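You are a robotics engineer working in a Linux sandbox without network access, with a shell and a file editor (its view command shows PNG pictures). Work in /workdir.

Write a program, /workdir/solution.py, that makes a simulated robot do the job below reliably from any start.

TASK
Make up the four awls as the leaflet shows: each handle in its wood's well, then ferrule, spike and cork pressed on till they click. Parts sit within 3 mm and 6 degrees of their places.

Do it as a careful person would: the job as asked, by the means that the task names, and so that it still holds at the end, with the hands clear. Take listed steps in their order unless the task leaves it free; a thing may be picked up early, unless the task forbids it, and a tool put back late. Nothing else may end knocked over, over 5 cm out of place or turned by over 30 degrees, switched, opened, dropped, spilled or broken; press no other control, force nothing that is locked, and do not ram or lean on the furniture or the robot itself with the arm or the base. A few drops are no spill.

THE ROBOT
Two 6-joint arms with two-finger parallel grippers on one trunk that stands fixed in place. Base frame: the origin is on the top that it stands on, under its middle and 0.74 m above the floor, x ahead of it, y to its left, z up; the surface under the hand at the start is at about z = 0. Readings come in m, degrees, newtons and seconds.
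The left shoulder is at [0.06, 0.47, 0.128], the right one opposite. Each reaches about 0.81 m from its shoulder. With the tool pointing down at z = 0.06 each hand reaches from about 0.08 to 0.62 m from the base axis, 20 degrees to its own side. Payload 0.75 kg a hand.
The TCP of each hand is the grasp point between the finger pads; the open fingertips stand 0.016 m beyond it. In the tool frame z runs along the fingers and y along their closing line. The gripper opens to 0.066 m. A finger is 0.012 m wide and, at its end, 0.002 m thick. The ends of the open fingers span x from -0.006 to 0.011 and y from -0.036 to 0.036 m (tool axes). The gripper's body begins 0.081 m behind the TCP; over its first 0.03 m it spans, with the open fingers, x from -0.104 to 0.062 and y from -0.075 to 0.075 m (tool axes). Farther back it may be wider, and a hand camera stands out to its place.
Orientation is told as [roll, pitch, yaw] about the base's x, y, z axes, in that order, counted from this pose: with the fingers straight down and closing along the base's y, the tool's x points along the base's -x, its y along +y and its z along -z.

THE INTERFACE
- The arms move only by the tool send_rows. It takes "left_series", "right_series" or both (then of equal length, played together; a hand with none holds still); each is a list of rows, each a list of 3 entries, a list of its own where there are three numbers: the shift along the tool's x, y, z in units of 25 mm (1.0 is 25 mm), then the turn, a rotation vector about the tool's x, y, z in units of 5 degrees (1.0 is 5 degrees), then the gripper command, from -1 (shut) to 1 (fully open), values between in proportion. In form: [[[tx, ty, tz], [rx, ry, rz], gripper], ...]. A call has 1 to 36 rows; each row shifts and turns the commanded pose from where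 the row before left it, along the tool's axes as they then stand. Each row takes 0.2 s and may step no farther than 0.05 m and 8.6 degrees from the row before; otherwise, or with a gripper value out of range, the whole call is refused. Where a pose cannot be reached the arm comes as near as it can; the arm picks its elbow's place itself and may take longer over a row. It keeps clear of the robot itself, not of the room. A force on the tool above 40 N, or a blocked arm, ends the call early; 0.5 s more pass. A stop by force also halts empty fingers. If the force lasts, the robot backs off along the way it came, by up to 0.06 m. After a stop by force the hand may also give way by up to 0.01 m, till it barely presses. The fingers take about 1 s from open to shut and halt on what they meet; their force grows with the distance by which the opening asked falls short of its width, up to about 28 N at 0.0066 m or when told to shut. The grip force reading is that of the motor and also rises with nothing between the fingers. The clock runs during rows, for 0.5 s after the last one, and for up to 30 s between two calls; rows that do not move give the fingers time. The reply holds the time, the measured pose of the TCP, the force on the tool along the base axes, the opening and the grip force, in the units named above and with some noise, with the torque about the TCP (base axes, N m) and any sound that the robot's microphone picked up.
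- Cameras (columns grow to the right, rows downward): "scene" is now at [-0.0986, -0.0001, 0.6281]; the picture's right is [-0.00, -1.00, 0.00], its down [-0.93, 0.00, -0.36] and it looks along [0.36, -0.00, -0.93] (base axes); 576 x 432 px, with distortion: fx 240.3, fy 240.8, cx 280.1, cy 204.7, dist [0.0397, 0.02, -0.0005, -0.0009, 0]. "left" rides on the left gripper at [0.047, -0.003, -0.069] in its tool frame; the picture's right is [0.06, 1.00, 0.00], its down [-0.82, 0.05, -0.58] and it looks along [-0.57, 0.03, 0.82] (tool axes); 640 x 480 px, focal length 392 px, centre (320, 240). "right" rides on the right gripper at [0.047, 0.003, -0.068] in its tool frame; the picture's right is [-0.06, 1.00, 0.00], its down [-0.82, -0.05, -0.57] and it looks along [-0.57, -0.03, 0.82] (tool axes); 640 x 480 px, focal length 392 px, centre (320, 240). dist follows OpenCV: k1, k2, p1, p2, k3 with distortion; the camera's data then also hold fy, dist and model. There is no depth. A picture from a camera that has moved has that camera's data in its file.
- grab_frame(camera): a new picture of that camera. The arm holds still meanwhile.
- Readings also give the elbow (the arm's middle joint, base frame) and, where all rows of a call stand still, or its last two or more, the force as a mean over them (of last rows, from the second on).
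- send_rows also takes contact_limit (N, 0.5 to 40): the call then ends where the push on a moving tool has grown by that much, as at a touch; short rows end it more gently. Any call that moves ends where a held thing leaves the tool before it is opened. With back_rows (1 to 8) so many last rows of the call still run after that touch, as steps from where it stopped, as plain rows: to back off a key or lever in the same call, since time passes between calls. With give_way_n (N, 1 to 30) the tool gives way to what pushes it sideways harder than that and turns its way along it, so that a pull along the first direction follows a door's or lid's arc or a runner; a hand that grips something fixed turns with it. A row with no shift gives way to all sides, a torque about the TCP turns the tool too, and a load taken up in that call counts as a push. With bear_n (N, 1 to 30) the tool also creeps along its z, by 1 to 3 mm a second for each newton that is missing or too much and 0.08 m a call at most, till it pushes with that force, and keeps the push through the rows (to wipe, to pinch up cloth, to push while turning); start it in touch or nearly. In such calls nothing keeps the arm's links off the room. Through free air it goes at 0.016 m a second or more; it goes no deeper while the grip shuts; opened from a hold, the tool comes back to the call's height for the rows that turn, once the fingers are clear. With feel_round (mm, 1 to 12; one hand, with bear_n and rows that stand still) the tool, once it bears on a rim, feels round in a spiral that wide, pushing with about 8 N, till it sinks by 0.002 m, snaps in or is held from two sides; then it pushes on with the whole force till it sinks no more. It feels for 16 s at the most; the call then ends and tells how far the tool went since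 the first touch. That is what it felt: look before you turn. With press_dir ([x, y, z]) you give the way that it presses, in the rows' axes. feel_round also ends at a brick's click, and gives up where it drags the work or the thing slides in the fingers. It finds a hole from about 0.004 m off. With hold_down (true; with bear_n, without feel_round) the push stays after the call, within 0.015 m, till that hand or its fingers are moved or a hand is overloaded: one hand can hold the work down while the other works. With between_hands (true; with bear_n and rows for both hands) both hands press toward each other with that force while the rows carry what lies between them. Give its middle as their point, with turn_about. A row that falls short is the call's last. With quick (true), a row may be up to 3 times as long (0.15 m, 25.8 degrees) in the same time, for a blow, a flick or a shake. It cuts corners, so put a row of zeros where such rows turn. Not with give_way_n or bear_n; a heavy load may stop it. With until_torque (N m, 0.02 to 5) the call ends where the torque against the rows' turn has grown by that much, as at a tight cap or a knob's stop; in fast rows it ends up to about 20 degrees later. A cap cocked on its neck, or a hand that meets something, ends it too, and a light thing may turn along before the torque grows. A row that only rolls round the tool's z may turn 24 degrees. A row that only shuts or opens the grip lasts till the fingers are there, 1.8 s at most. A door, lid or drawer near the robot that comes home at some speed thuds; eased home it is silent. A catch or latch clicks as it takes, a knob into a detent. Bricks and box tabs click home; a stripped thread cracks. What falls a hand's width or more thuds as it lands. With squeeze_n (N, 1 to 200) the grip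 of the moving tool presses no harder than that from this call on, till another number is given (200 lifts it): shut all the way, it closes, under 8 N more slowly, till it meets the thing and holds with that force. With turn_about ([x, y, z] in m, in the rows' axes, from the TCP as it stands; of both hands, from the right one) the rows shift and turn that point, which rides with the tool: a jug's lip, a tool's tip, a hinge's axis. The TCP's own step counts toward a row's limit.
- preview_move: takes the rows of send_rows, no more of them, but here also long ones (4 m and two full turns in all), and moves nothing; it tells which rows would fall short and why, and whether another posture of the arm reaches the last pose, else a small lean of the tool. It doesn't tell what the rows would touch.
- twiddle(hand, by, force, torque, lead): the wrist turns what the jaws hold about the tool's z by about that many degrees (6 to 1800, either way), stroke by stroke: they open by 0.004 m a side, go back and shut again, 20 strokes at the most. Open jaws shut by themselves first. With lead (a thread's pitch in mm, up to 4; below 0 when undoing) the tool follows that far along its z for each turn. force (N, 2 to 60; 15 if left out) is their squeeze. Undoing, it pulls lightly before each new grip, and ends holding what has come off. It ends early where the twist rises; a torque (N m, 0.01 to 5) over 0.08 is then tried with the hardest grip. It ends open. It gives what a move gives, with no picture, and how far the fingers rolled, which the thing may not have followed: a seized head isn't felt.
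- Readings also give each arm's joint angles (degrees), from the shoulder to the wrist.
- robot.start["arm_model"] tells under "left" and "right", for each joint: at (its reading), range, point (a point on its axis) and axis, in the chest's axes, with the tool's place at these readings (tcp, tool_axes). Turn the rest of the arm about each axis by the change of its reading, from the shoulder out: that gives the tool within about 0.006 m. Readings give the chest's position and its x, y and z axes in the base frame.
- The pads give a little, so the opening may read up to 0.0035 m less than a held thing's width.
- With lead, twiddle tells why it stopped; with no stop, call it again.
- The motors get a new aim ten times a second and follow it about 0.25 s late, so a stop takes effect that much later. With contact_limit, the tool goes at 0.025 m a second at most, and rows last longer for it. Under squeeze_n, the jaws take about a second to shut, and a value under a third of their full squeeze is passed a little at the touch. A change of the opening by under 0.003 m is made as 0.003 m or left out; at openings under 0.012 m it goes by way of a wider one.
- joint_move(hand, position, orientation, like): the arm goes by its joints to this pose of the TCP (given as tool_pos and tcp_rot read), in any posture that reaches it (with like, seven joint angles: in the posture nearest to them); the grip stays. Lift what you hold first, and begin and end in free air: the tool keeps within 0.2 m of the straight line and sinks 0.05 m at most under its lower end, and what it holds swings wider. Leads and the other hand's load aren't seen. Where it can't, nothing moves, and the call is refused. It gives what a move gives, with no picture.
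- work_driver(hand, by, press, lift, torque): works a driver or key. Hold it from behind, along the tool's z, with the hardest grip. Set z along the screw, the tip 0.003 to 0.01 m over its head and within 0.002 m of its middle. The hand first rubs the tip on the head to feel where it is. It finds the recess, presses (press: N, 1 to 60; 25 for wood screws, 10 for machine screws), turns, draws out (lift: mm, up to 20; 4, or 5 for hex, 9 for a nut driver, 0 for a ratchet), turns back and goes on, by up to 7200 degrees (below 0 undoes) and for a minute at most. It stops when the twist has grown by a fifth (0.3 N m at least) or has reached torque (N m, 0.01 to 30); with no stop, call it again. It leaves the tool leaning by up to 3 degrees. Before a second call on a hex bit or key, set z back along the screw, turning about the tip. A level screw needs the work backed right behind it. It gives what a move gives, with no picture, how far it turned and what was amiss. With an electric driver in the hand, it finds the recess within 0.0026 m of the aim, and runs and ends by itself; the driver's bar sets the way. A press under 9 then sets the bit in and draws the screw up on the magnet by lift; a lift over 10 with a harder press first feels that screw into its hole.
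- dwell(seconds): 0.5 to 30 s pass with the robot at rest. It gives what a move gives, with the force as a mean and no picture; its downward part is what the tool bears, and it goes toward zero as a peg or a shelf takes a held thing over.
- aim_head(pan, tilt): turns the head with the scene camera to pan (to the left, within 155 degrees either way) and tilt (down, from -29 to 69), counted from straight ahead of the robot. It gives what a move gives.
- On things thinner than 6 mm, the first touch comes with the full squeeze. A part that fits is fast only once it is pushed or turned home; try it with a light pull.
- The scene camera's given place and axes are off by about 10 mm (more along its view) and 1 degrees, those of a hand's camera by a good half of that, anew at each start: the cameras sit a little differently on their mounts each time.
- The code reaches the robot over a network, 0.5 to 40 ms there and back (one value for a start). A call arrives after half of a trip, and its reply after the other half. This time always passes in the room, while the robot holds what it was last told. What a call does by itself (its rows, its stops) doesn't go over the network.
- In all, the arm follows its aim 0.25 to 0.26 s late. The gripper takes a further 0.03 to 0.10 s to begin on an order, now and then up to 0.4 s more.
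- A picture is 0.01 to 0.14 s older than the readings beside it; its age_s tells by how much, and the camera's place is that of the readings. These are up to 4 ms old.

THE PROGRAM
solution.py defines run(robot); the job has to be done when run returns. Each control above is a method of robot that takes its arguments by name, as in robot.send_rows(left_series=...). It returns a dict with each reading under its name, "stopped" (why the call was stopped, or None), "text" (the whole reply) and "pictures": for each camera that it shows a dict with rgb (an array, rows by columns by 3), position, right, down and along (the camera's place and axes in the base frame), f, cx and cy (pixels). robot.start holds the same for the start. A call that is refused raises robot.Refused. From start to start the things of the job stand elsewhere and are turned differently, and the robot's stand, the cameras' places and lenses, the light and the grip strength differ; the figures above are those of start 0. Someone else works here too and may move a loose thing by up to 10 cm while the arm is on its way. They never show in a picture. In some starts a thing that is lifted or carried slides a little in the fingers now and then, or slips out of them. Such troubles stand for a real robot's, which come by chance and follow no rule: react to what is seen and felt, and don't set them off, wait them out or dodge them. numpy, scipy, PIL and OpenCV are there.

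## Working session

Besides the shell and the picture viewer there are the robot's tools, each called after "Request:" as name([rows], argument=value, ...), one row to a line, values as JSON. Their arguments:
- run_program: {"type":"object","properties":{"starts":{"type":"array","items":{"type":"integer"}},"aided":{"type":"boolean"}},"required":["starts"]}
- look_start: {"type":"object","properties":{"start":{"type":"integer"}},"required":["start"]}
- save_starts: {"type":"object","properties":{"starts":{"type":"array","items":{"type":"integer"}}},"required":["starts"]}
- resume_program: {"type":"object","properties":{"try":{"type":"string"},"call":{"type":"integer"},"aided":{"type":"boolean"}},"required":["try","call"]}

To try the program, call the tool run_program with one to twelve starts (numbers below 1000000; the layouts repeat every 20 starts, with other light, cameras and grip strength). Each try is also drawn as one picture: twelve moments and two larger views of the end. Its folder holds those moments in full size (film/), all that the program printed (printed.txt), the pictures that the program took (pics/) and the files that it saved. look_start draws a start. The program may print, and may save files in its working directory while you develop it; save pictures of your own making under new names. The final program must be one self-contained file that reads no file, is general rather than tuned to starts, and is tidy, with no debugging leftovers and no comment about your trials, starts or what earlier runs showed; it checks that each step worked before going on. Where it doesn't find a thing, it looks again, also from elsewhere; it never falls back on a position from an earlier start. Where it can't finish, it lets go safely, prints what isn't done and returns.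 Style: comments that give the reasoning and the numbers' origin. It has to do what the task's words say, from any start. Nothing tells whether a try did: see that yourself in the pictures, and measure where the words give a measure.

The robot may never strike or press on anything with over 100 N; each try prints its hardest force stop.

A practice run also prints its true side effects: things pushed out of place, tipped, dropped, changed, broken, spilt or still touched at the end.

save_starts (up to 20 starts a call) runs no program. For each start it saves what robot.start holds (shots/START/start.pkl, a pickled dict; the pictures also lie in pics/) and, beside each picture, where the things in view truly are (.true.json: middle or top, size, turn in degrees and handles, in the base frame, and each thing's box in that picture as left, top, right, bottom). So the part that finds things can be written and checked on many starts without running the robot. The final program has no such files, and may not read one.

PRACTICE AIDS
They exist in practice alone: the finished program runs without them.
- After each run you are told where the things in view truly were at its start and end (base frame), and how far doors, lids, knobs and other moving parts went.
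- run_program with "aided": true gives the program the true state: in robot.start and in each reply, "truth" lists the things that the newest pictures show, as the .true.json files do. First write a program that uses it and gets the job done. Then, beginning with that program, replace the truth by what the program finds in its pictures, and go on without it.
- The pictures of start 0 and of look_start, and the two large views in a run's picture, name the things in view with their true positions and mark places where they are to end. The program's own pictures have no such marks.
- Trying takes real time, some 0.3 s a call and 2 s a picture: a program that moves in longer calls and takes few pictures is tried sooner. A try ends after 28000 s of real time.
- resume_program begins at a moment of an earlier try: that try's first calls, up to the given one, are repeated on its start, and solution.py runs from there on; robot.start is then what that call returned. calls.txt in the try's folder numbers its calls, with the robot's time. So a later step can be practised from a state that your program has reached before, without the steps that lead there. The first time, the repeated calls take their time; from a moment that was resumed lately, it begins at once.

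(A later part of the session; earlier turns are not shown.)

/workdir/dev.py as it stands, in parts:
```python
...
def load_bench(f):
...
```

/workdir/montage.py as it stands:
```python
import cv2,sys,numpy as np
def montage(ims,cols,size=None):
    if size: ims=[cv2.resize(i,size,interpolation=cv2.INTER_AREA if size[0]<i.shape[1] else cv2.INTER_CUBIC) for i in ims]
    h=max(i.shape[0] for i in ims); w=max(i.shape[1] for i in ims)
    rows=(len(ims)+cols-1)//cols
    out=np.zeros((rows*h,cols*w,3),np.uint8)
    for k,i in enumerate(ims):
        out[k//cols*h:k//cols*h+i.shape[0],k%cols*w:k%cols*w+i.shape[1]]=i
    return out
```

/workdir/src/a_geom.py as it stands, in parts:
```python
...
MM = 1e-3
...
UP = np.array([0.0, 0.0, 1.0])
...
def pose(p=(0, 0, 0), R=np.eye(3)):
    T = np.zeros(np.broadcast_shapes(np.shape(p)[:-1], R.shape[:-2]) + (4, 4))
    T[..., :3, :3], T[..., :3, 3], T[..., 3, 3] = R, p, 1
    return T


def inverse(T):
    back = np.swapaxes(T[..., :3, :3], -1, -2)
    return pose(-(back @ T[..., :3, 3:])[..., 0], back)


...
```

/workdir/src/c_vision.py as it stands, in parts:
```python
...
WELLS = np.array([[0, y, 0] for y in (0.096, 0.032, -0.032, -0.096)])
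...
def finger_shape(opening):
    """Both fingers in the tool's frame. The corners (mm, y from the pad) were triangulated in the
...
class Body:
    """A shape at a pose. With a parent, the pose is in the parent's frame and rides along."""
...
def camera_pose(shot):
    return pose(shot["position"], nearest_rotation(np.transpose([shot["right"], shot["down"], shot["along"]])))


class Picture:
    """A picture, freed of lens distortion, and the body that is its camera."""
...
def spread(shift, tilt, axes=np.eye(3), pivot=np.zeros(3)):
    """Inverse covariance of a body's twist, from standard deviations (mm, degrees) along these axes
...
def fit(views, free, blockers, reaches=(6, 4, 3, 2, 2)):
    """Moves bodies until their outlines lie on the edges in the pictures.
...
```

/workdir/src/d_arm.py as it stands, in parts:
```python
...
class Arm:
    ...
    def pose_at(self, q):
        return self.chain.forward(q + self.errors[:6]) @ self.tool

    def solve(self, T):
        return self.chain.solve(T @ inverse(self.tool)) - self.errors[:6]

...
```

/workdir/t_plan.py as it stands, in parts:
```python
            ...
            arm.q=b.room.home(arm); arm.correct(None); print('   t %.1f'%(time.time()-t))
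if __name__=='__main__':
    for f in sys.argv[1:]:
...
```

```bash
cd /workdir && ls runs/025_start1/pics | head -8; ls runs/025_start1/pics | wc -l; sed -n '80,92p' runs/025_start1/calls.txt | cut -c1-150; du -sh runs; df -h /workdir | tail -1; grep -v "look \|cal " runs/025_start1/printed.txt | cut -c1-170 | sed -n '136,215p'
```

```text
000_left.json
000_left.png
000_right.json
000_right.png
000_scene.json
000_scene.png
010_scene.json
010_scene.png
1206
80 178.2 s send_rows
81 178.2 s grab_frame
82 180.9 s send_rows
83 180.9 s grab_frame
84 182.5 s send_rows
85 182.5 s grab_frame
86 184.7 s send_rows
87 184.7 s grab_frame
88 187.1 s send_rows
89 188.7 s send_rows
90 190.0 s send_rows
91 192.9 s send_rows
92 198.1 s send_rows
1.6G	runs
/dev/vda        252G  3.1G   79G   4% /
[200] held 0.83 [-0.0  0.1  0.2 -0.2 -0.7  0.0]
[200] line up [-1.9  0.6 -0.3] axis [-0.4  0.6]
[202] held 0.89 [-0.0  0.0  0.1 -0.1 -0.2  0.0]
[202] line up [ 1.6 -1.6  0.4] axis [0.3 0.5]
[204] held 0.88 [ 0.0 -0.0 -0.1  0.1  0.2 -0.0]
[204] line up [-1.3  1.0  0.1] axis [-0.0  0.8]
[206] dipped [-1.5  2.0 -6.8] [0.0, -0.4, -1.4]
[207] held 0.89 [-0.0 -0.0 -0.2 -0.6  1.6  0.0]
[207] dipped seen [-1.8  1.9 -7.0]
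[208] lowered [-1.7  1.3  2.6] [-0.2, -0.2, 3.4]
[209] lowered [-1.5  1.1  2.5] [3.1, -3.1, 6.9]
[211] press plan left 0.05 5.00
[211] press plan right 1.43 35.00
[213] base 0.81
[213] see ferrule 0.94
[213] approach ferrule True [-1.5  1.4 -0.4  0.0  0.0  0.0]
[215] base 0.62
[215] see ferrule 0.85
[215] approach ferrule False [-0.0  0.0  0.9  0.0  0.0  0.0]
[216] trim [ 0.8 -0.7 -0.0]
[217] trim [-0.2  0.4 -0.2]
[219] press 3 [ 0.0  0.1 -0.5] [3.2, -4.5, 13.4] 0.01 False
[220] press 6 [-0.3  0.2 -0.6] [0.9, -0.1, 13.1] 0.01 False
[221] press 9 [-0.3  0.4 -0.7] [1.9, -2.7, 16.9] 0.01 False
[222] press 12 [-0.7  1.0 -0.4] [0.1, 0.2, 15.7] 0.01 False
[223] press 15 [-0.4  0.6 -0.7] [1.5, -2.8, 22.2] 0.01 False
[224] !! None snap
[224] press 18 [-0.4  0.8 -1.8] [3.7, -3.2, 22.4] 0.01 True
[228] plan ferrule [405.4 341.7   7.0] left 0.00 [0.0 0.0 0.0]
[230] see ferrule 0.93
[230] approach ferrule True [-2.8  1.7  0.0  0.0  0.0  0.0]
[232] see ferrule 0.93
[232] approach ferrule False [-0.2 -0.0  0.0  0.0  0.0  0.0]
[233] trim [-0.3 -0.1 -1.1]
[234] trim [-0.5  0.1  0.0]
[235] grip ferrule 15.90
[238] held searched 0.68 0.90
[238] held 0.90 [-0.0  0.0  1.8  1.0  0.7  0.0]
[238] stop True [364.8 189.4  76.2] [0.0 0.0 1.0] 0.00 q [-42.7  25.9  85.5  -1.4  65.3  -4.3]
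[240] held 0.91 [-0.0  0.0  0.1  0.0 -0.2  0.0]
[242] held 0.92 [-0.1  0.2  0.4 -1.1  0.7 -0.0]
[242] line up [ 0.7  0.3 -2.1] axis [0.7 1.3]
[244] held 0.94 [-0.0 -0.1 -0.1 -0.2  0.3  0.0]
[244] line up [ 0.7 -0.7  0.4] axis [1.1 1.1]
[246] held 0.92 [ 0.0  0.0  0.1  0.0 -0.1  0.0]
[246] line up [-0.1 -0.0 -0.0] axis [0.8 1.4]
[247] dipped [-1.5  0.9 -7.7] [-0.5, 1.3, -1.5]
[248] held 0.89 [ 0.0 -0.1 -0.2 -0.1  0.1  0.0]
[248] dipped seen [-0.8  0.5 -8.3]
[249] lowered [-0.8 -0.1  2.6] [2.3, -1.9, 3.1]
[250] lowered [-0.5 -0.3  2.4] [1.5, -0.7, 7.1]
[252] press plan left 0.05 0.00
[252] press plan right 2.77 50.00
[254] base 0.72
[254] see ferrule 0.96
[254] approach ferrule True [ 0.2 -0.3  0.7  0.0  0.0  0.0]
[256] base 0.88
[256] see ferrule 0.96
[256] approach ferrule False [-0.4  0.6  1.9  0.0  0.0  0.0]
[257] trim [ 0.1 -1.1  0.0]
[258] trim [-0.8 -0.1  0.0]
[259] trim [-0.7 -0.2 -0.1]
[262] press 3 [-1.0  0.5 -0.3] [-1.3, -0.2, 7.7] 0.01 False
[263] press 6 [-0.4  0.4 -0.4] [-0.6, -0.3, 12.7] 0.01 False
[264] press 9 [-0.5  0.3 -0.6] [1.1, -1.3, 17.0] 0.01 False
[265] press 12 [-0.7  0.4 -0.7] [3.3, -2.7, 19.7] 0.01 False
[266] press 15 [-0.6  0.3 -1.0] [-0.4, 0.2, 20.1] 0.01 False
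[267] !! None snap
[267] press 18 [-0.8 -0.0 -1.6] [1.7, -2.7, 23.5] 0.01 True
[271] plan ferrule [171.8 284.3   7.0] left 0.01 [0.0 0.0 0.0]
[273] see ferrule 0.93
[273] approach ferrule True [1.2 0.5 0.0 0.0 0.0 0.0]
[275] see ferrule 0.95
[275] approach ferrule False [ 0.3 -0.1  0.0  0.0  0.0  0.0]
[276] trim [-1.1 -0.7 -0.5]
[277] trim [ 0.1 -0.7 -0.2]
[278] trim [-0.7 -0.7  0.5]
[280] grip ferrule 15.60
[283] held 0.94 [-0.2  0.6  1.1  0.9 -0.5 -0.0]
[283] stop True [366.2  61.4  76.2] [0.0 0.0 1.0] 0.00 q [-53.3  45.1  54.4  -1.4  78.0   5.0]
```

```bash
cd /workdir && cat >> dev.py <<'E'
def runpic(b,run,n):
    f=glob.glob('/workdir/runs/%s/pics/%03d_*.json'%(run,n))[0]; side=f.split('_')[-1][:-5]
    shot=json.load(open(f)); shot['rgb']=cv2.imread(f[:-5]+'.png')[:,:,::-1]
    arm=b.arms[side=='right']; q=arm.chain.solve(camera_pose(shot)@inverse(arm.mount))
    hand=Body(finger_shape(0.03),arm.pose_at(q)); return Picture(shot,Body(None,arm.camera.T,hand)),hand
def runnums(run): return sorted(int(f.split('/')[-1].split('_')[0]) for f in glob.glob('/workdir/runs/%s/pics/*.png'%run) if 'scene' not in f and '/000_' not in f)
E
cat > t_h.py <<'E'
from dev import *
run=sys.argv[1]; b=load_bench(f'runs/{run}/bench.pkl'); lo,hi=int(sys.argv[2]),int(sys.argv[3])
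what=eval(sys.argv[4])
print(b.rack.T[:3,3])
bodies=[Body(s,pose(p)) if len(p)==3 else Body(s,b.rack.T@pose(WELLS[p[0]]+UP*p[1])) for s,p in what]
views=[];free=[]
for n in runnums(run):
    if lo<=n<=hi:
        p,hand=runpic(b,run,n); hand.shape=finger_shape(0.04)
        q,_=fit([(p,b.rack)],[(hand,hand.T,spread(2,0.5))],[hand]+bodies,(7,5,3,2,2))
        if q[0].share>0.8 and q[0].count>120:
            views+=[(p,b.rack)]+[(p,x) for x in bodies]; free.append((hand,hand.T,spread(3,1)))
print(len(free))
free=free[:14]; views=[v for v in views if any(v[0].camera.parent is f[0] for f in free)]
q,C=fit(views,free+[(x,x.T,spread(4,[0.3,0.3,1])) for x in bodies],bodies,(8,5,3,2,2))
for k,x in enumerate(bodies):
    print((inverse(b.rack.T)@x.T)[:3,3]/MM, np.sqrt(C.diagonal()[6*(len(free)+k):][:3])/MM, np.array([qq.share for v,qq in zip(views,q) if v[1] is x]))
E
python t_h.py 025_start1 12 72 "[(HANDLE,(0.2995,0.1798,0.001)),(HANDLE,(0.246,0.1635,0.001)),(FERRULE,(0.2068,0.2441,0.001))]"; python t_h.py 025_start1 960 1100 "[(HANDLE,(k,-0.023)) for k in range(4)]";  python t_h.py 025_start8 12 72 "[(HANDLE,(0.216,0.185,0.001)),(HANDLE,(0.365,0.143,0.001))]"; python t_h.py 025_start8 600 900 "[(HANDLE,(k,-0.023)) for k in range(4)]"
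```

```text
Traceback (most recent call last):
  File "/workdir/t_h.py", line 2, in <module>
    run=sys.argv[1]; b=load_bench(f'runs/{run}/bench.pkl'); lo,hi=int(sys.argv[2]),int(sys.argv[3])
                       ~~~~~~~~~~^^^^^^^^^^^^^^^^^^^^^^^^^
  File "/workdir/dev.py", line 35, in load_bench
    if par: p.attach(b.of_kind(HOLDER)[0])
                     ~~~~~~~~~~~~~~~~~^^^
IndexError: list index out of range
Traceback (most recent call last):
  File "/workdir/t_h.py", line 2, in <module>
    run=sys.argv[1]; b=load_bench(f'runs/{run}/bench.pkl'); lo,hi=int(sys.argv[2]),int(sys.argv[3])
                       ~~~~~~~~~~^^^^^^^^^^^^^^^^^^^^^^^^^
  File "/workdir/dev.py", line 35, in load_bench
    if par: p.attach(b.of_kind(HOLDER)[0])
                     ~~~~~~~~~~~~~~~~~^^^
IndexError: list index out of range
Traceback (most recent call last):
  File "/workdir/t_h.py", line 2, in <module>
    run=sys.argv[1]; b=load_bench(f'runs/{run}/bench.pkl'); lo,hi=int(sys.argv[2]),int(sys.argv[3])
                       ~~~~~~~~~~^^^^^^^^^^^^^^^^^^^^^^^^^
  File "/workdir/dev.py", line 35, in load_bench
    if par: p.attach(b.of_kind(HOLDER)[0])
                     ~~~~~~~~~~~~~~~~~^^^
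IndexError: list index out of range
Traceback (most recent call last):
  File "/workdir/t_h.py", line 2, in <module>
    run=sys.argv[1]; b=load_bench(f'runs/{run}/bench.pkl'); lo,hi=int(sys.argv[2]),int(sys.argv[3])
                       ~~~~~~~~~~^^^^^^^^^^^^^^^^^^^^^^^^^
  File "/workdir/dev.py", line 35, in load_bench
    if par: p.attach(b.of_kind(HOLDER)[0])
                     ~~~~~~~~~~~~~~~~~^^^
IndexError: list index out of range
```

```bash
cd /workdir && sed -i 's/if par: p.attach/if par=="spike block": p.attach/' dev.py; python t_h.py 025_start1 12 72 "[(HANDLE,(0.2995,0.1798,0.001)),(HANDLE,(0.246,0.1635,0.001)),(FERRULE,(0.2068,0.2441,0.001))]"; python t_h.py 025_start1 960 1100 "[(HANDLE,(k,-0.023)) for k in range(4)]";  python t_h.py 025_start8 12 72 "[(HANDLE,(0.216,0.185,0.001)),(HANDLE,(0.365,0.143,0.001))]"; python t_h.py 025_start8 600 900 "[(HANDLE,(k,-0.023)) for k in range(4)]"
```

```text
[0.37 0.09 0.03]
16
[-64.47  88.07 -32.32] [0.06 0.07 0.08] [0.83 0.86 0.00 0.80 0.86 0.91 0.95 0.83 0.25 0.00 0.90 0.55 0.82 0.96]
[-118.70   71.98  -32.56] [0.07 0.08 0.13] [0.95 0.68 0.00 0.00 0.00 0.96 0.91 0.98 0.58 0.00 0.57 0.68 0.96 0.96]
[-158.04  152.83  -33.13] [0.13 0.17 0.21] [0.00 0.00 0.00 0.00 0.00 0.00 0.00 0.00 0.00 0.00 0.19 0.91 0.00 0.93]
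[0.37 0.09 0.03]
12
[ -0.13  96.33 -23.22] [0.07 0.13 0.12] [0.69 0.61 0.62 0.91 0.16 0.61 0.60 0.42 0.66 0.68 0.67 0.65]
[ -0.30  32.68 -22.64] [0.07 0.16 0.09] [0.70 0.66 0.60 0.69 0.20 0.63 0.65 0.64 0.63 0.54 0.72 0.74]
[ -0.40 -31.72 -22.81] [0.07 0.17 0.08] [0.74 0.58 0.65 0.75 0.63 0.68 0.69 0.67 0.68 0.75 0.74 0.73]
[ -0.16 -95.85 -22.57] [0.07 0.14 0.09] [0.64 0.69 0.74 0.61 0.70 0.70 0.74 0.65 0.55 0.69 0.65 0.65]
[0.32 0.09 0.03]
15
[-102.14   95.25  -32.13] [0.07 0.08 0.13] [1.00 0.00 0.00 0.00 0.70 0.96 0.96 0.99 0.82 0.00 0.97 0.56 0.97 0.20]
[ 47.09  53.34 -31.76] [0.06 0.05 0.09] [0.92 0.80 0.64 0.79 0.67 0.90 0.81 0.77 0.76 0.69 0.87 0.77 0.78 0.82]
[0.32 0.09 0.03]
10
[ -0.17  95.93 -22.59] [0.08 0.07 0.12] [0.00 0.80 0.00 0.70 0.74 0.79 0.73 0.70 0.33 0.39]
[ -0.20  32.11 -22.44] [0.07 0.07 0.12] [0.00 0.75 0.81 0.75 0.36 0.63 0.79 0.46 0.69 0.53]
[ -0.04 -31.97 -22.87] [0.06 0.09 0.12] [0.78 0.48 0.81 0.75 0.00 0.60 0.77 0.75 0.00 0.73]
[ -0.32 -95.21 -22.51] [0.07 0.14 0.13] [0.70 0.00 0.80 0.71 0.00 0.62 0.77 0.71 0.00 0.67]
```

```bash
cd /workdir && grep -v "look \|cal " runs/025_start1/printed.txt | cut -c1-170 | awk -F'[][]' '$2>=380 && $2<=670' | grep -v "held 0.[89]" | head -170
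```

```text
[380] press 6 [-0.1 -0.7 -0.7] [-1.7, -2.5, 8.9] 0.01 False
[381] press 9 [-0.1 -1.1 -1.0] [0.9, 0.4, 14.1] 0.01 False
[382] press 12 [-0.2 -1.4 -1.1] [0.2, 0.8, 17.5] 0.01 False
[383] press 15 [-0.1 -1.7 -1.0] [0.3, -0.1, 20.4] 0.01 False
[384] press 18 [-0.5 -2.3 -1.0] [-1.5, -2.9, 17.6] 0.01 False
[385] press 21 [-0.6 -2.0 -1.1] [1.3, 1.4, 22.6] 0.01 False
[386] press 24 [ 0.1 -1.6 -1.5] [-0.3, -1.6, 25.0] 0.01 False
[387] press 27 [ 0.2 -1.6 -1.7] [1.6, -0.5, 29.2] 0.01 False
[388] !! None snap
[388] press 30 [-0.4 -2.4 -2.2] [-0.2, -3.5, 33.3] 0.01 True
[392] plan spike [ 537.9 -259.7   53.6] right 3.99 [ 1.0 10.0  0.2]
[394] base 1.00
[394] see spike 0.93
[394] approach spike True [-0.8  2.3 -0.3  0.0  0.0  0.0]
[396] base 1.00
[396] see spike 0.93
[396] approach spike False [-0.2  0.4 -0.1  0.0  0.0  0.0]
[397] trim [ 0.5 -1.0  1.9]
[398] trim [-0.2 -0.0  2.2]
[399] trim [0.0 0.4 2.7]
[401] grip spike 3.40
[404] stop False [366.9  -2.1  66.1] [0.0 0.0 1.0] 3.83 q [55.9 49.9 42.4  0.8 80.2  3.0]
[408] line up [-1.0  0.2 -3.3] axis [-0.0 -0.1]
[410] line up [-0.7 -2.0 -3.7] axis [ 0.1 -0.4]
[412] line up [-1.1 -1.9 -1.2] axis [ 0.2 -0.2]
[414] line up [-0.7 -0.4 -1.2] axis [0.5 0.4]
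[416] dipped [1.1 0.9 0.6] [-1.7, -2.7, 0.9]
[417] dipped seen [1.8 2.6 0.7]
[419] line up [-2.8 -4.5  0.8] axis [0.4 0.0]
[421] line up [-2.0 -2.6  0.4] axis [0.5 0.3]
[423] line up [-0.2 -1.0  0.6] axis [1.0 0.8]
[425] line up [-0.7 -1.1 -0.5] axis [0.8 0.6]
[427] dipped [-0.5 -1.6 -4.4] [-2.6, -3.1, -0.6]
[428] dipped seen [-0.3 -0.3 -4.6]
[429] lowered [0.8 0.0 4.3] [1.3, 2.7, 1.3]
[430] lowered [1.7 0.9 2.4] [2.7, 4.2, 6.9]
[432] plan spike [367.2  -1.9 113.9] left 0.66 [ 0.0 10.0  0.1]
[435] base 0.88
[435] see spike 0.99
[435] approach spike True [-0.3 -1.8 -0.4  0.0  0.0  0.0]
[437] base 0.93
[437] see spike 0.88
[437] approach spike False [-0.2  0.5 -0.5  0.0  0.0  0.0]
[438] trim [ 0.3 -1.5  0.9]
[439] trim [-0.2 -0.1  1.6]
[440] trim [-0.8  0.7  0.9]
[442] grip spike 3.60
[445] stop True [364.4 189.3  66.8] [ 0.0 -0.0  1.0] 0.06 q [-43.1  19.9  89.8  -0.9  59.7   3.1]
[449] line up [ 0.7 -1.4 -2.4] axis [ 0.6 -0.1]
[451] line up [-0.5 -1.8 -0.3] axis [0.5 0.1]
[453] line up [ 0.3 -0.3  0.2] axis [1.0 0.6]
[454] dipped [-0.9  1.2 -6.7] [0.4, -0.1, -0.2]
[455] dipped seen [-0.2  0.3 -6.8]
[456] lowered [-0.6  0.2  5.1] [-0.3, -0.4, 1.0]
[457] lowered [-0.8  0.0  2.8] [0.8, -1.4, -0.2]
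[459] press plan left 0.05 0.00
[459] press plan right 3.00 55.00
[461] base 0.64
[461] see spike 0.92
[461] approach spike True [-0.5 -0.7 -0.4  0.0  0.0  0.0]
[463] base 0.85
[463] see spike 0.97
[463] approach spike False [ 1.7 -1.9  0.1  0.0  0.0  0.0]
[464] trim [ 0.2 -0.8  0.1]
[465] trim [-0.7  0.7 -0.7]
[466] trim [-0.4  0.0  0.1]
[467] grip spike 2.10
[468] press 3 [-0.7  0.7 -0.7] [-0.3, -1.0, 8.8] 0.00 False
[469] press 6 [-0.9  0.9 -0.8] [3.6, -2.3, 14.8] 0.00 False
[470] !! None snap
[470] press 9 [-1.0  0.9 -1.8] [1.4, -1.0, 13.6] 0.00 True
[473] plan spike [ 525.5 -221.3   53.6] right 2.40 [ 0.0 35.0  1.3]
[476] base 1.00
[476] see spike 0.84
[476] approach spike True [0.0 2.4 0.6 0.0 0.0 0.0]
[478] base 0.83
[478] see spike 0.88
[478] approach spike False [-0.2 -0.6  0.3  0.0  0.0  0.0]
[479] trim [1.0 1.1 0.4]
[480] trim [-0.3 -0.4 -0.1]
[481] grip spike 3.60
[484] stop True [365.5 124.7  66.5] [ 0.0 -0.0  1.0] 1.09 q [61.7 53.9 41.8  1.1 48.5  2.7]
[488] line up [-1.5 -0.8  0.7] axis [-0.2 -0.0]
[490] line up [0.6 0.4 1.0] axis [0.4 0.3]
[492] line up [-0.1 -0.6  0.2] axis [0.0 0.1]
[494] line up [ 0.2 -1.3 -1.4] axis [ 0.1 -0.1]
[496] dipped [-2.2 -3.1 -0.7] [-4.0, -7.8, -1.7]
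[497] dipped seen [-1.3 -3.4 -0.9]
[499] line up [1.2 3.0 6.0] axis [0.3 0.7]
[501] line up [ 0.1 -0.1  2.8] axis [-0.1 -0.2]
[503] line up [-0.6 -0.2  1.2] axis [-0.4 -0.4]
[505] line up [ 0.3 -0.9  1.1] axis [-0.1 -0.4]
[507] dipped [-2.2 -0.9 -5.3] [-0.3, 0.4, -0.2]
[508] dipped seen [ 0.4  1.3 -5.6]
[509] lowered [-0.2 -0.1  0.9] [3.0, 4.8, 2.0]
[511] press plan left 0.27 0.00
[511] press plan right 1.27 35.00
[514] base 0.73
[514] see spike 0.33
[514] forget spike [362.8 121.4 113.4]
[514] SETBACK the spike was not seen
[514] plan spike [ 514.2 -183.6   53.6] right 2.15 [ 0.0 30.0  1.0]
[517] base 1.00
[517] see spike 0.91
[517] approach spike True [0.2 2.0 0.3 0.0 0.0 0.0]
[519] base 0.98
[519] see spike 0.94
[519] approach spike False [0.6 0.0 0.8 0.0 0.0 0.0]
[520] trim [ 0.3 -0.6 -0.4]
[521] trim [-0.1 -0.4  0.5]
[522] grip spike 3.60
[525] stop True [364.4 123.9  65.9] [-0.0 -0.1  1.0] 1.12 q [61.9 54.9 39.3  1.2 52.1 -0.5]
[529] line up [-0.9 -0.7 -8.6] axis [-0.1 -0.7]
[531] line up [-1.9 -3.4 -7.2] axis [-0.3 -1.1]
[533] line up [-2.4 -3.2 -7.0] axis [-0.3 -1.2]
[535] line up [-1.4 -3.7 -6.7] axis [-0.2 -1.3]
[537] dipped [2.0 2.2 9.5] [-1.8, -3.2, 8.4]
[538] dipped seen [2.1 2.8 9.7]
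[540] line up [-3.1 -3.7 -4.9] axis [ 0.1 -0.3]
[542] line up [-1.7 -2.9 -4.4] axis [0.7 0.3]
[544] line up [-1.8 -2.0 -4.2] axis [0.6 0.4]
[546] line up [-2.0 -2.4 -4.0] axis [0.6 0.2]
[548] dipped [2.0 3.1 7.9] [4.6, 8.7, 11.6]
[549] dipped seen [2.4 4.4 8.4]
[551] line up [-2.3 -4.0 -3.1] axis [ 0.4 -0.1]
[553] line up [-0.5 -2.2 -3.1] axis [1.0 0.8]
[555] line up [-1.2 -2.3 -3.3] axis [0.8 1.0]
[557] line up [-1.2 -2.1 -3.2] axis [1.0 1.1]
[559] dipped [2.1 3.8 6.9] [4.4, 7.6, 11.7]
[560] dipped seen [2.6 5.0 7.7]
[562] line up [-4.0 -7.8 -2.8] axis [0.7 0.9]
[564] line up [-0.8 -1.3 -2.6] axis [1.5 2.2]
[566] line up [ 0.2  1.0 -2.3] axis [1.9 2.9]
[568] line up [-2.2 -2.3 -1.9] axis [-0.5 -0.4]
[570] dipped [-0.2 -2.2  5.9] [2.6, 4.9, 9.8]
[571] dipped seen [ 0.1 -1.4  6.6]
[573] line up [ 1.9  5.1 -1.9] axis [0.1 0.4]
[575] line up [ 0.6  1.4 -1.9] axis [-0.1 -0.4]
[577] line up [ 0.6  0.3 -2.1] axis [-0.2 -0.5]
[579] line up [ 0.0 -0.7 -1.9] axis [-0.4 -0.6]
[581] dipped [1.5 2.1 6.1] [-0.4, -0.7, 6.9]
[582] dipped seen [2.0 3.4 6.8]
[584] line up [-3.4 -6.2 -1.9] axis [-0.1 -0.3]
[586] line up [-0.7 -0.9 -1.3] axis [0.8 0.8]
[588] line up [ 0.4  0.9 -1.4] axis [1.1 1.5]
[590] line up [-0.3 -0.7 -1.0] axis [1.1 1.2]
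[592] dipped [-1.6 -3.7  5.2] [2.1, 3.3, 9.6]
[593] dipped seen [-0.7 -2.9  5.7]
[594] SETBACK the spike would not go in
[596] stop True [366.7  -3.1  66.0] [ 0.0 -0.0  1.0] 1.15 q [ 60.1  32.2  79.1 -20.2  36.5  35.7]
[600] held 0.78 [-2.4 -1.6 -0.5 -1.7  2.6 -0.0]
[600] line up [6.0 2.1 2.7] axis [2.9 2.2]
[602] held 0.74 [-2.8 -2.5 -1.2 -2.6  2.9  0.0]
[602] line up [ 5.0 -0.1  3.6] axis [3.2 2.7]
[604] held 0.78 [-0.4 -0.5 -1.5 -0.9  1.0  0.0]
[604] line up [ 2.5 -0.8  4.8] axis [1.3 0.9]
[606] held 0.76 [-0.7 -0.4  0.1 -0.7  1.0 -0.0]
[606] line up [2.9 2.4 0.9] axis [1.4 2.1]
[608] dipped [-0.3 -0.6 -3.5] [0.5, 3.6, 2.4]
[609] held searched 0.69 0.73
[609] held 0.73 [-0.5 -1.1 -1.3 -1.6  1.1 -0.0]
[609] dipped seen [-0.4 -0.9 -4.4]
[610] lowered [ 2.2 -0.1  6.4] [1.9, 1.5, 0.3]
[611] lowered [3.2 1.1 5.7] [-0.8, 0.7, 4.2]
[613] press plan left 0.49 15.00
[613] press plan right 0.39 15.00
[615] base 0.68
[615] see spike 0.22
[615] forget spike [370.4  -1.6 113.8]
[615] SETBACK the spike was not seen
```

```bash
cd /workdir && cat > pv.py <<'E'
import sys,glob,cv2,numpy as np
from montage import *
run=sys.argv[1]; ims=[]
for n in sys.argv[2:]:
    n=int(n); f=None
    while not f: f=glob.glob('runs/%s/pics/%03d_*.png'%(run,n)); n-=1
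    im=cv2.imread(f[0])[::-1,::-1].copy(); im=np.clip(im*min(2.5,95/np.median(im)),0,255).astype('u1'); cv2.putText(im,f[0].split('/')[-1],(5,20),0,0.6,(0,0,255),2); ims.append(im)
cv2.imwrite('v/m.png',montage(ims,min(3,len(ims))))
E
python pv.py 025_start1 504 507 513 528 599 614
```

```text
(no output)
```

View /workdir/v/m.png

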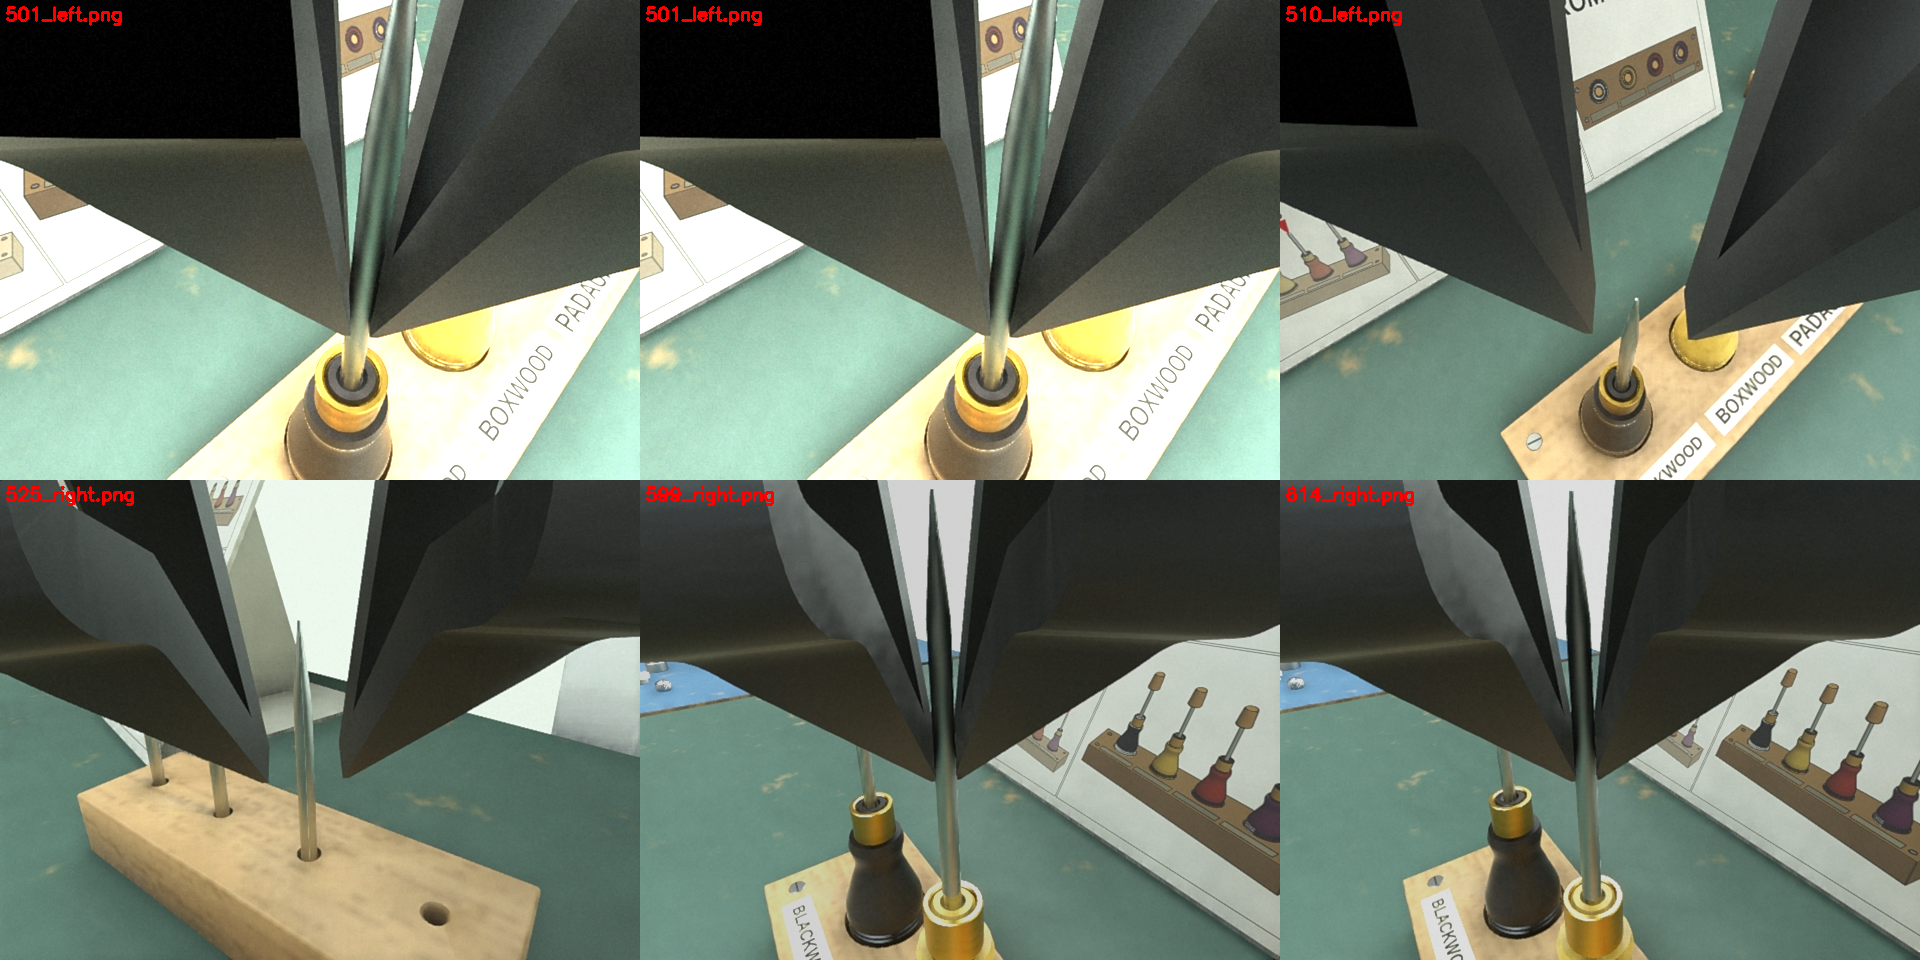

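```bash
cd /workdir && cat > pv.py <<'E'
import sys,glob,cv2,numpy as np
from montage import *
def picfile(run,n):
    """file of the last picture taken at or before note number n"""
    calls=[int(l.split()[0]) for l in open('/workdir/runs/%s/calls.txt'%run) if 'grab_frame' in l]
    fs=sorted((f for f in glob.glob('/workdir/runs/%s/pics/*.png'%run) if '/000_' not in f),key=lambda f:int(f.split('/')[-1].split('_')[0]))
    calls=calls[-len(fs):]
    k=max(i for i,c in enumerate(calls) if c<=n-1); return fs[k],calls[k]+1
if __name__=='__main__':
    run=sys.argv[1]; ims=[]
    for n in sys.argv[2:]:
        f,c=picfile(run,int(n))
        im=cv2.imread(f)[::-1,::-1].copy(); im=np.clip(im*min(2.5,215/np.percentile(im,95)),0,255).astype('u1'); cv2.putText(im,'[%d] '%c+f.split('/')[-1],(5,20),0,0.6,(0,0,255),2); ims.append(im)
    cv2.imwrite('v/m.png',montage(ims,min(3,len(ims))))
E
grep -c grab_frame runs/025_start1/calls.txt; ls runs/025_start1/pics/*.png | wc -l; tail -2 runs/025_start1/calls.txt; grep -v "send_rows\|grab_frame" runs/025_start1/calls.txt | head; grep -c REFUSED runs/025_start1/printed.txt; python pv.py 025_start1 506 509 515 530 601 616
```

```text
600
603
1666 3333.9 s send_rows
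1667 3335.4 s send_rows
2 3.5 s joint_move
5 9.6 s joint_move
7 13.2 s aim_head
0
```

View /workdir/v/m.png

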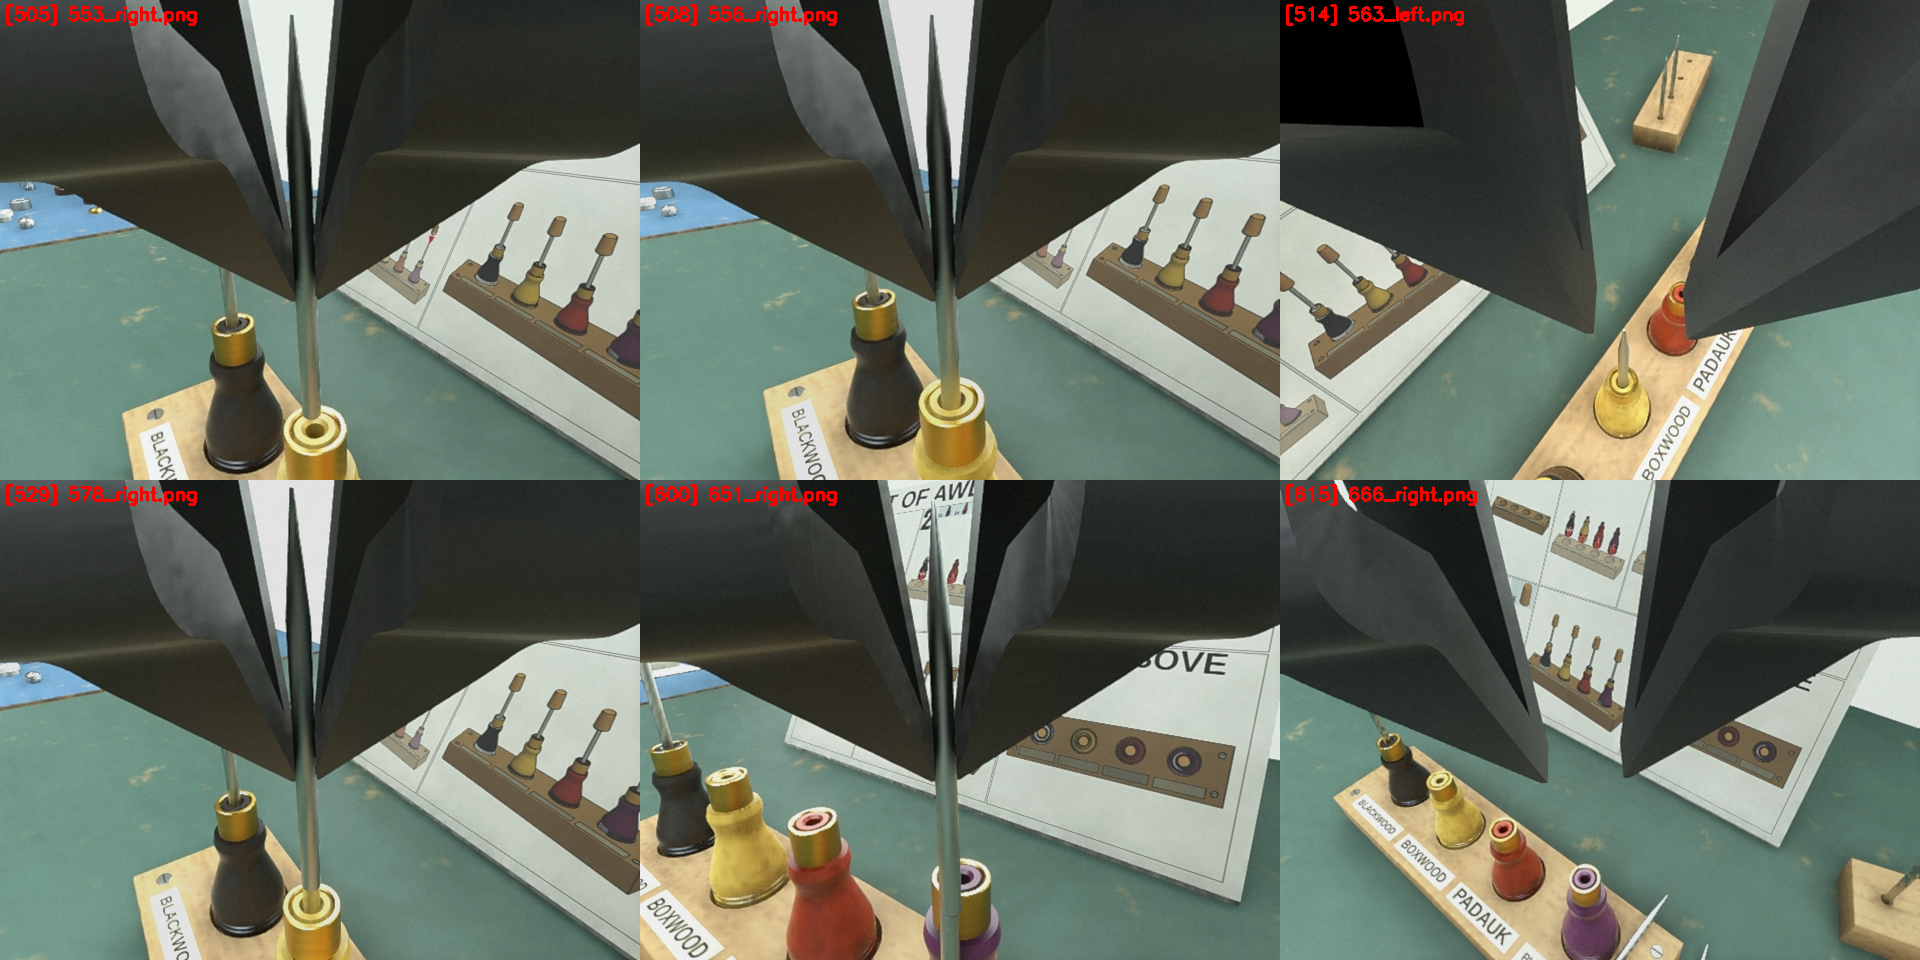

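```bash
cd /workdir && awk -F'[][]' '$2>=511 && $2<=514' runs/025_start1/printed.txt | head; echo; grep -v "cal " runs/025_start3/printed.txt | cut -c1-170 | awk -F'[][]' '($2>=156 && $2<=176) || ($2>=350 && $2<=385)' | grep -v "held 0.[89]" | head -90; grep -n "look.*False" runs/025_start*/printed.txt | awk -F'[][]' '$2<500' | wc -l;  grep -n "look.*True" runs/025_start*/printed.txt | awk -F'[][]' '$2<500' | wc -l
```

```text
[511] press plan left 0.27 0.00
[511] press plan right 1.27 35.00
[514] look left True [ 0.2  0.1 -0.4  0.1 -0.0  0.1]
[514] base 0.73
[514] see spike 0.33
[514] forget spike [362.8 121.4 113.4]
[514] SETBACK the spike was not seen
[514] plan spike [ 514.2 -183.6   53.6] right 2.15 [ 0.0 30.0  1.0]

[157] look right True [-1.2 -0.0 -1.7 -0.0  0.0  0.1]
[159] look right True [-0.4  0.6 -0.9  0.0 -0.0  0.0]
[159] line up [-1.3  0.6  2.6] axis [-0.1  0.3]
[161] look right True [-0.1  0.3 -0.8 -0.0 -0.0  0.0]
[161] line up [-2.9 -0.2  2.3] axis [-0.4 -0.0]
[163] look right False [0.0 0.0 0.0 0.0 0.0 0.0]
[163] line up [-2.3  0.3  0.6] axis [-0.1 -0.2]
[165] look right True [-0.1  0.0 -0.7 -0.0 -0.0 -0.0]
[165] line up [-2.3  0.6  0.1] axis [ 0.2 -0.3]
[167] dipped [ 0.5 -1.7 -5.6] [-1.0, -2.5, -2.3]
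[168] look right True [-0.3  0.4 -0.7 -0.1  0.0  0.0]
[168] dipped seen [ 1.4 -1.4 -6.3]
[169] lowered [-0.7  4.0 17.0] [-3.6, -1.2, 12.6]
[170] lowered [-2.1  7.6 16.8] [-2.8, -2.7, 15.5]
[170] SETBACK the handle stuck on its way in
[172] stop True [267.6  -8.4  10.5] [0.0 0.0 1.0] 0.14 q [ 63.5  38.5  65.7   7.1  66.5 -48.1]
[174] look right True [-0.1 -0.2 -0.7 -0.1 -0.0 -0.1]
[176] look right False [0.0 0.0 0.0 0.0 0.0 0.0]
[176] line up [-1.7  0.4  0.2] axis [-0.2  0.1]
[350] !! None snap
[350] press 9 [-0.5  0.6 -1.7] [1.5, -2.4, 16.1] 0.00 True
[353] plan spike [ 347.1 -245.7   53.6] right 1.90 [ 0.0 25.0  0.8]
[356] look right False [0.0 0.0 0.0 0.0 0.0 0.0]
[356] base 0.26
[356] see spike 0.56
[356] approach spike True [ 0.3 -0.3 -0.1  0.0  0.0  0.0]
[358] look right False [0.0 0.0 0.0 0.0 0.0 0.0]
[358] base 0.26
[358] see spike 0.48
[358] forget spike [ 347.4 -246.0   53.6]
[358] SETBACK the spike was not seen
[359] plan spike [ 356.4 -206.8   53.6] right 1.89 [ 0.0 25.0  0.8]
[361] look right False [0.0 0.0 0.0 0.0 0.0 0.0]
[361] base 0.12
[361] see spike 0.37
[361] forget spike [ 356.4 -206.8   53.6]
[361] SETBACK the spike was not seen
[362] plan spike [ 365.6 -167.8   53.6] right 1.87 [ 0.0 25.0  0.7]
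[364] look right False [0.0 0.0 0.0 0.0 0.0 0.0]
[364] base 0.98
[364] see spike 0.99
[364] approach spike True [-2.5 -0.1 -0.4  0.0  0.0  0.0]
[366] look right False [0.0 0.0 0.0 0.0 0.0 0.0]
[366] base 0.98
[366] see spike 0.97
[366] approach spike False [0.6 0.3 0.5 0.0 0.0 0.0]
[367] trim [-0.6 -0.9 -1.3]
[368] trim [ 0.7 -0.5 -0.0]
[369] trim [-0.5 -0.4  0.2]
[370] grip spike 3.50
[373] look right False [0.0 0.0 0.0 0.0 0.0 0.0]
[373] stop True [268.4 119.0  66.0] [ 0.0 -0.0  1.0] 1.20 q [ 69.4  52.7  40.4   6.1  60.6 -12.5]
[375] look right True [-1.1 -0.4  0.0 -0.0  0.2  0.1]
[377] look right True [-0.2 -0.7  0.3 -0.1  0.0  0.0]
[377] line up [ 0.3  1.3 -1.1] axis [-0.1  0.2]
[379] look right True [ 0.1  0.4  0.3  0.1  0.0 -0.1]
[379] line up [-0.7  1.2  2.7] axis [-0.2  0.4]
[381] look right True [ 0.1 -0.0  0.2  0.1  0.0  0.0]
[381] line up [-1.1  0.4  0.9] axis [-0.3 -0.2]
[383] look right True [ 0.2 -0.0  0.0  0.0 -0.0  0.0]
[383] line up [-0.7  1.8  5.1] axis [-0.1  0.5]
[385] dipped [-0.2 -1.2  0.1] [0.6, 2.7, 1.0]
136
283
```

```bash
cd /workdir && grep -v "cal " runs/025_start8/printed.txt | cut -c1-170 | awk -F'[][]' '($2>=950 && $2<=1075)' | grep -v "held 0.[89]\|look.*True" | head -120
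```

```text
[953] REFUSED send_rows row 1 steps farther than a row can; nothing moved
[953] SETBACK row 1 steps farther than a row can; nothing moved
[955] REFUSED send_rows row 1 steps farther than a row can; nothing moved
[955] SETBACK row 1 steps farther than a row can; nothing moved
[960] look left False [0.0 0.0 0.0 0.0 0.0 0.0]
[965] look right False [0.0 0.0 0.0 0.0 0.0 0.0]
[968] look left False [0.0 0.0 0.0 0.0 0.0 0.0]
[970] look left False [0.0 0.0 0.0 0.0 0.0 0.0]
[973] look right False [0.0 0.0 0.0 0.0 0.0 0.0]
[975] look right False [0.0 0.0 0.0 0.0 0.0 0.0]
[978] look left False [0.0 0.0 0.0 0.0 0.0 0.0]
[983] look right False [0.0 0.0 0.0 0.0 0.0 0.0]
[988] look left False [0.0 0.0 0.0 0.0 0.0 0.0]
[991] look right False [0.0 0.0 0.0 0.0 0.0 0.0]
[994] look left False [0.0 0.0 0.0 0.0 0.0 0.0]
[997] look right False [0.0 0.0 0.0 0.0 0.0 0.0]
[999] look right False [0.0 0.0 0.0 0.0 0.0 0.0]
[999] REFUSED send_rows row 1 steps farther than a row can; nothing moved
[999] SETBACK row 1 steps farther than a row can; nothing moved
[999] REFUSED send_rows row 7 steps farther than a row can; nothing moved
[999] SETBACK row 7 steps farther than a row can; nothing moved
[999] REFUSED send_rows row 7 steps farther than a row can; nothing moved
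[999] SETBACK row 7 steps farther than a row can; nothing moved
[999] plan cork [ 187.0 -362.0    8.3] right 3.89 [ 0.0 55.0  1.3]
[1001] look right False [0.0 0.0 0.0 0.0 0.0 0.0]
[1001] see cork 1.00
[1001] approach cork True [-0.2 -0.6 -0.0  0.0 -0.0  0.6]
[1003] look right False [0.0 0.0 0.0 0.0 0.0 0.0]
[1003] see cork 1.00
[1003] approach cork False [ 0.3 -0.8  0.0 -0.0  0.0 -0.3]
[1004] trim [-3.5  2.4 -1.2]
[1005] trim [-2.3  1.0 -1.0]
[1006] trim [-1.4 -0.1 -1.0]
[1008] grip cork 14.70
[1011] look right False [0.0 0.0 0.0 0.0 0.0 0.0]
[1011] stop True [316.4  -6.7 144.0] [-0.0  0.0  1.0] 2.60 q [ 47.1  25.1  89.1  63.3  42.9 -91.2]
[1013] look right False [0.0 0.0 0.0 0.0 0.0 0.0]
[1015] look right False [0.0 0.0 0.0 0.0 0.0 0.0]
[1015] held searched 0.45 0.94
[1015] line up [ 0.0 -2.4  1.0] axis [-0.7  2.0]
[1017] line up [-0.8  0.9  4.6] axis [-1.5  3.1]
[1019] look right False [0.0 0.0 0.0 0.0 0.0 0.0]
[1019] line up [-3.0 -0.3 -0.8] axis [-0.1 -0.9]
[1021] look right False [0.0 0.0 0.0 0.0 0.0 0.0]
[1021] line up [-0.9  0.3  2.9] axis [0.6 0.1]
[1023] dipped [ 1.2 -2.0 -7.3] [-0.4, -0.1, -0.2]
[1024] look right False [0.0 0.0 0.0 0.0 0.0 0.0]
[1024] dipped seen [ 1.7 -0.4 -6.9]
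[1025] lowered [ 3.6 -0.9  0.5] [2.1, 2.1, 0.5]
[1027] press plan left 0.52 15.00
[1027] press plan right 0.53 10.00
[1030] look left False [0.0 0.0 0.0 0.0 0.0 0.0]
[1030] base 0.89
[1030] see cork 0.98
[1030] approach cork True [-0.9 -0.2  0.3  0.0  0.0  0.0]
[1032] look left False [0.0 0.0 0.0 0.0 0.0 0.0]
[1032] base 0.91
[1032] see cork 1.00
[1032] approach cork False [0.2 0.5 0.8 0.0 0.0 0.0]
[1033] trim [4.1 1.5 0.5]
[1034] trim [3.9 2.0 0.0]
[1035] trim [3.6 1.0 0.1]
[1038] press 3 [-1.7  1.2 -2.4] [-0.6, -0.7, 11.3] 0.00 False
[1039] press 6 [-2.4  1.4 -2.8] [0.6, -3.3, 14.7] 0.00 False
[1040] press 9 [-2.7  2.4 -4.0] [0.2, -0.1, 13.2] 0.00 False
[1041] press 12 [-2.6  2.5 -4.1] [-4.7, 6.4, 13.6] 0.00 False
[1042] press 15 [-1.9  2.3 -4.3] [-3.4, 5.1, 16.3] 0.00 False
[1043] press 18 [-1.4  1.0 -4.5] [-2.7, 3.0, 21.9] 0.00 False
[1044] press 21 [-1.3  1.5 -4.4] [-5.2, 6.5, 22.8] 0.00 False
[1045] press 24 [-1.3  1.5 -4.5] [-3.9, 2.8, 26.4] 0.00 False
[1046] press 27 [-1.3  1.7 -4.6] [-4.3, 5.6, 27.7] 0.00 False
[1047] press 30 [-0.7  0.7 -4.8] [-0.5, -3.2, 37.6] 0.00 False
[1048] press 33 [-1.4  1.5 -5.9] [-2.8, -0.1, 34.2] 0.00 False
[1049] press 36 [-3.2  1.0 -7.1] [-5.4, 5.2, 32.7] 0.00 False
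[1053] SETBACK the cork did not click
[1053] press plan left 2.04 -30.00
[1053] press plan right 0.94 10.00
[1056] base 0.80
[1056] see cork 0.88
[1056] approach cork True [-0.1 -1.0 -0.2  0.0  0.0  0.0]
[1058] base 0.77
[1058] see cork 0.99
[1058] approach cork False [ 0.0 -0.7  0.5  0.0  0.0  0.0]
[1059] trim [ 1.0 -1.1 -2.5]
[1060] trim [-0.1 -0.1  0.7]
[1061] trim [ 0.7 -0.7 -0.1]
[1064] press 3 [ 0.1 -0.3 -1.9] [-2.5, -5.3, -1.9] 0.00 False
[1065] press 6 [-0.4  0.1 -5.3] [3.8, 4.5, 10.8] 0.00 False
[1066] press 9 [-0.2 -0.6 -5.4] [1.5, 3.5, 12.8] 0.00 False
[1067] !! None snap
[1067] press 12 [-0.3 -0.8 -5.4] [2.9, 4.8, 16.4] 0.00 True
```

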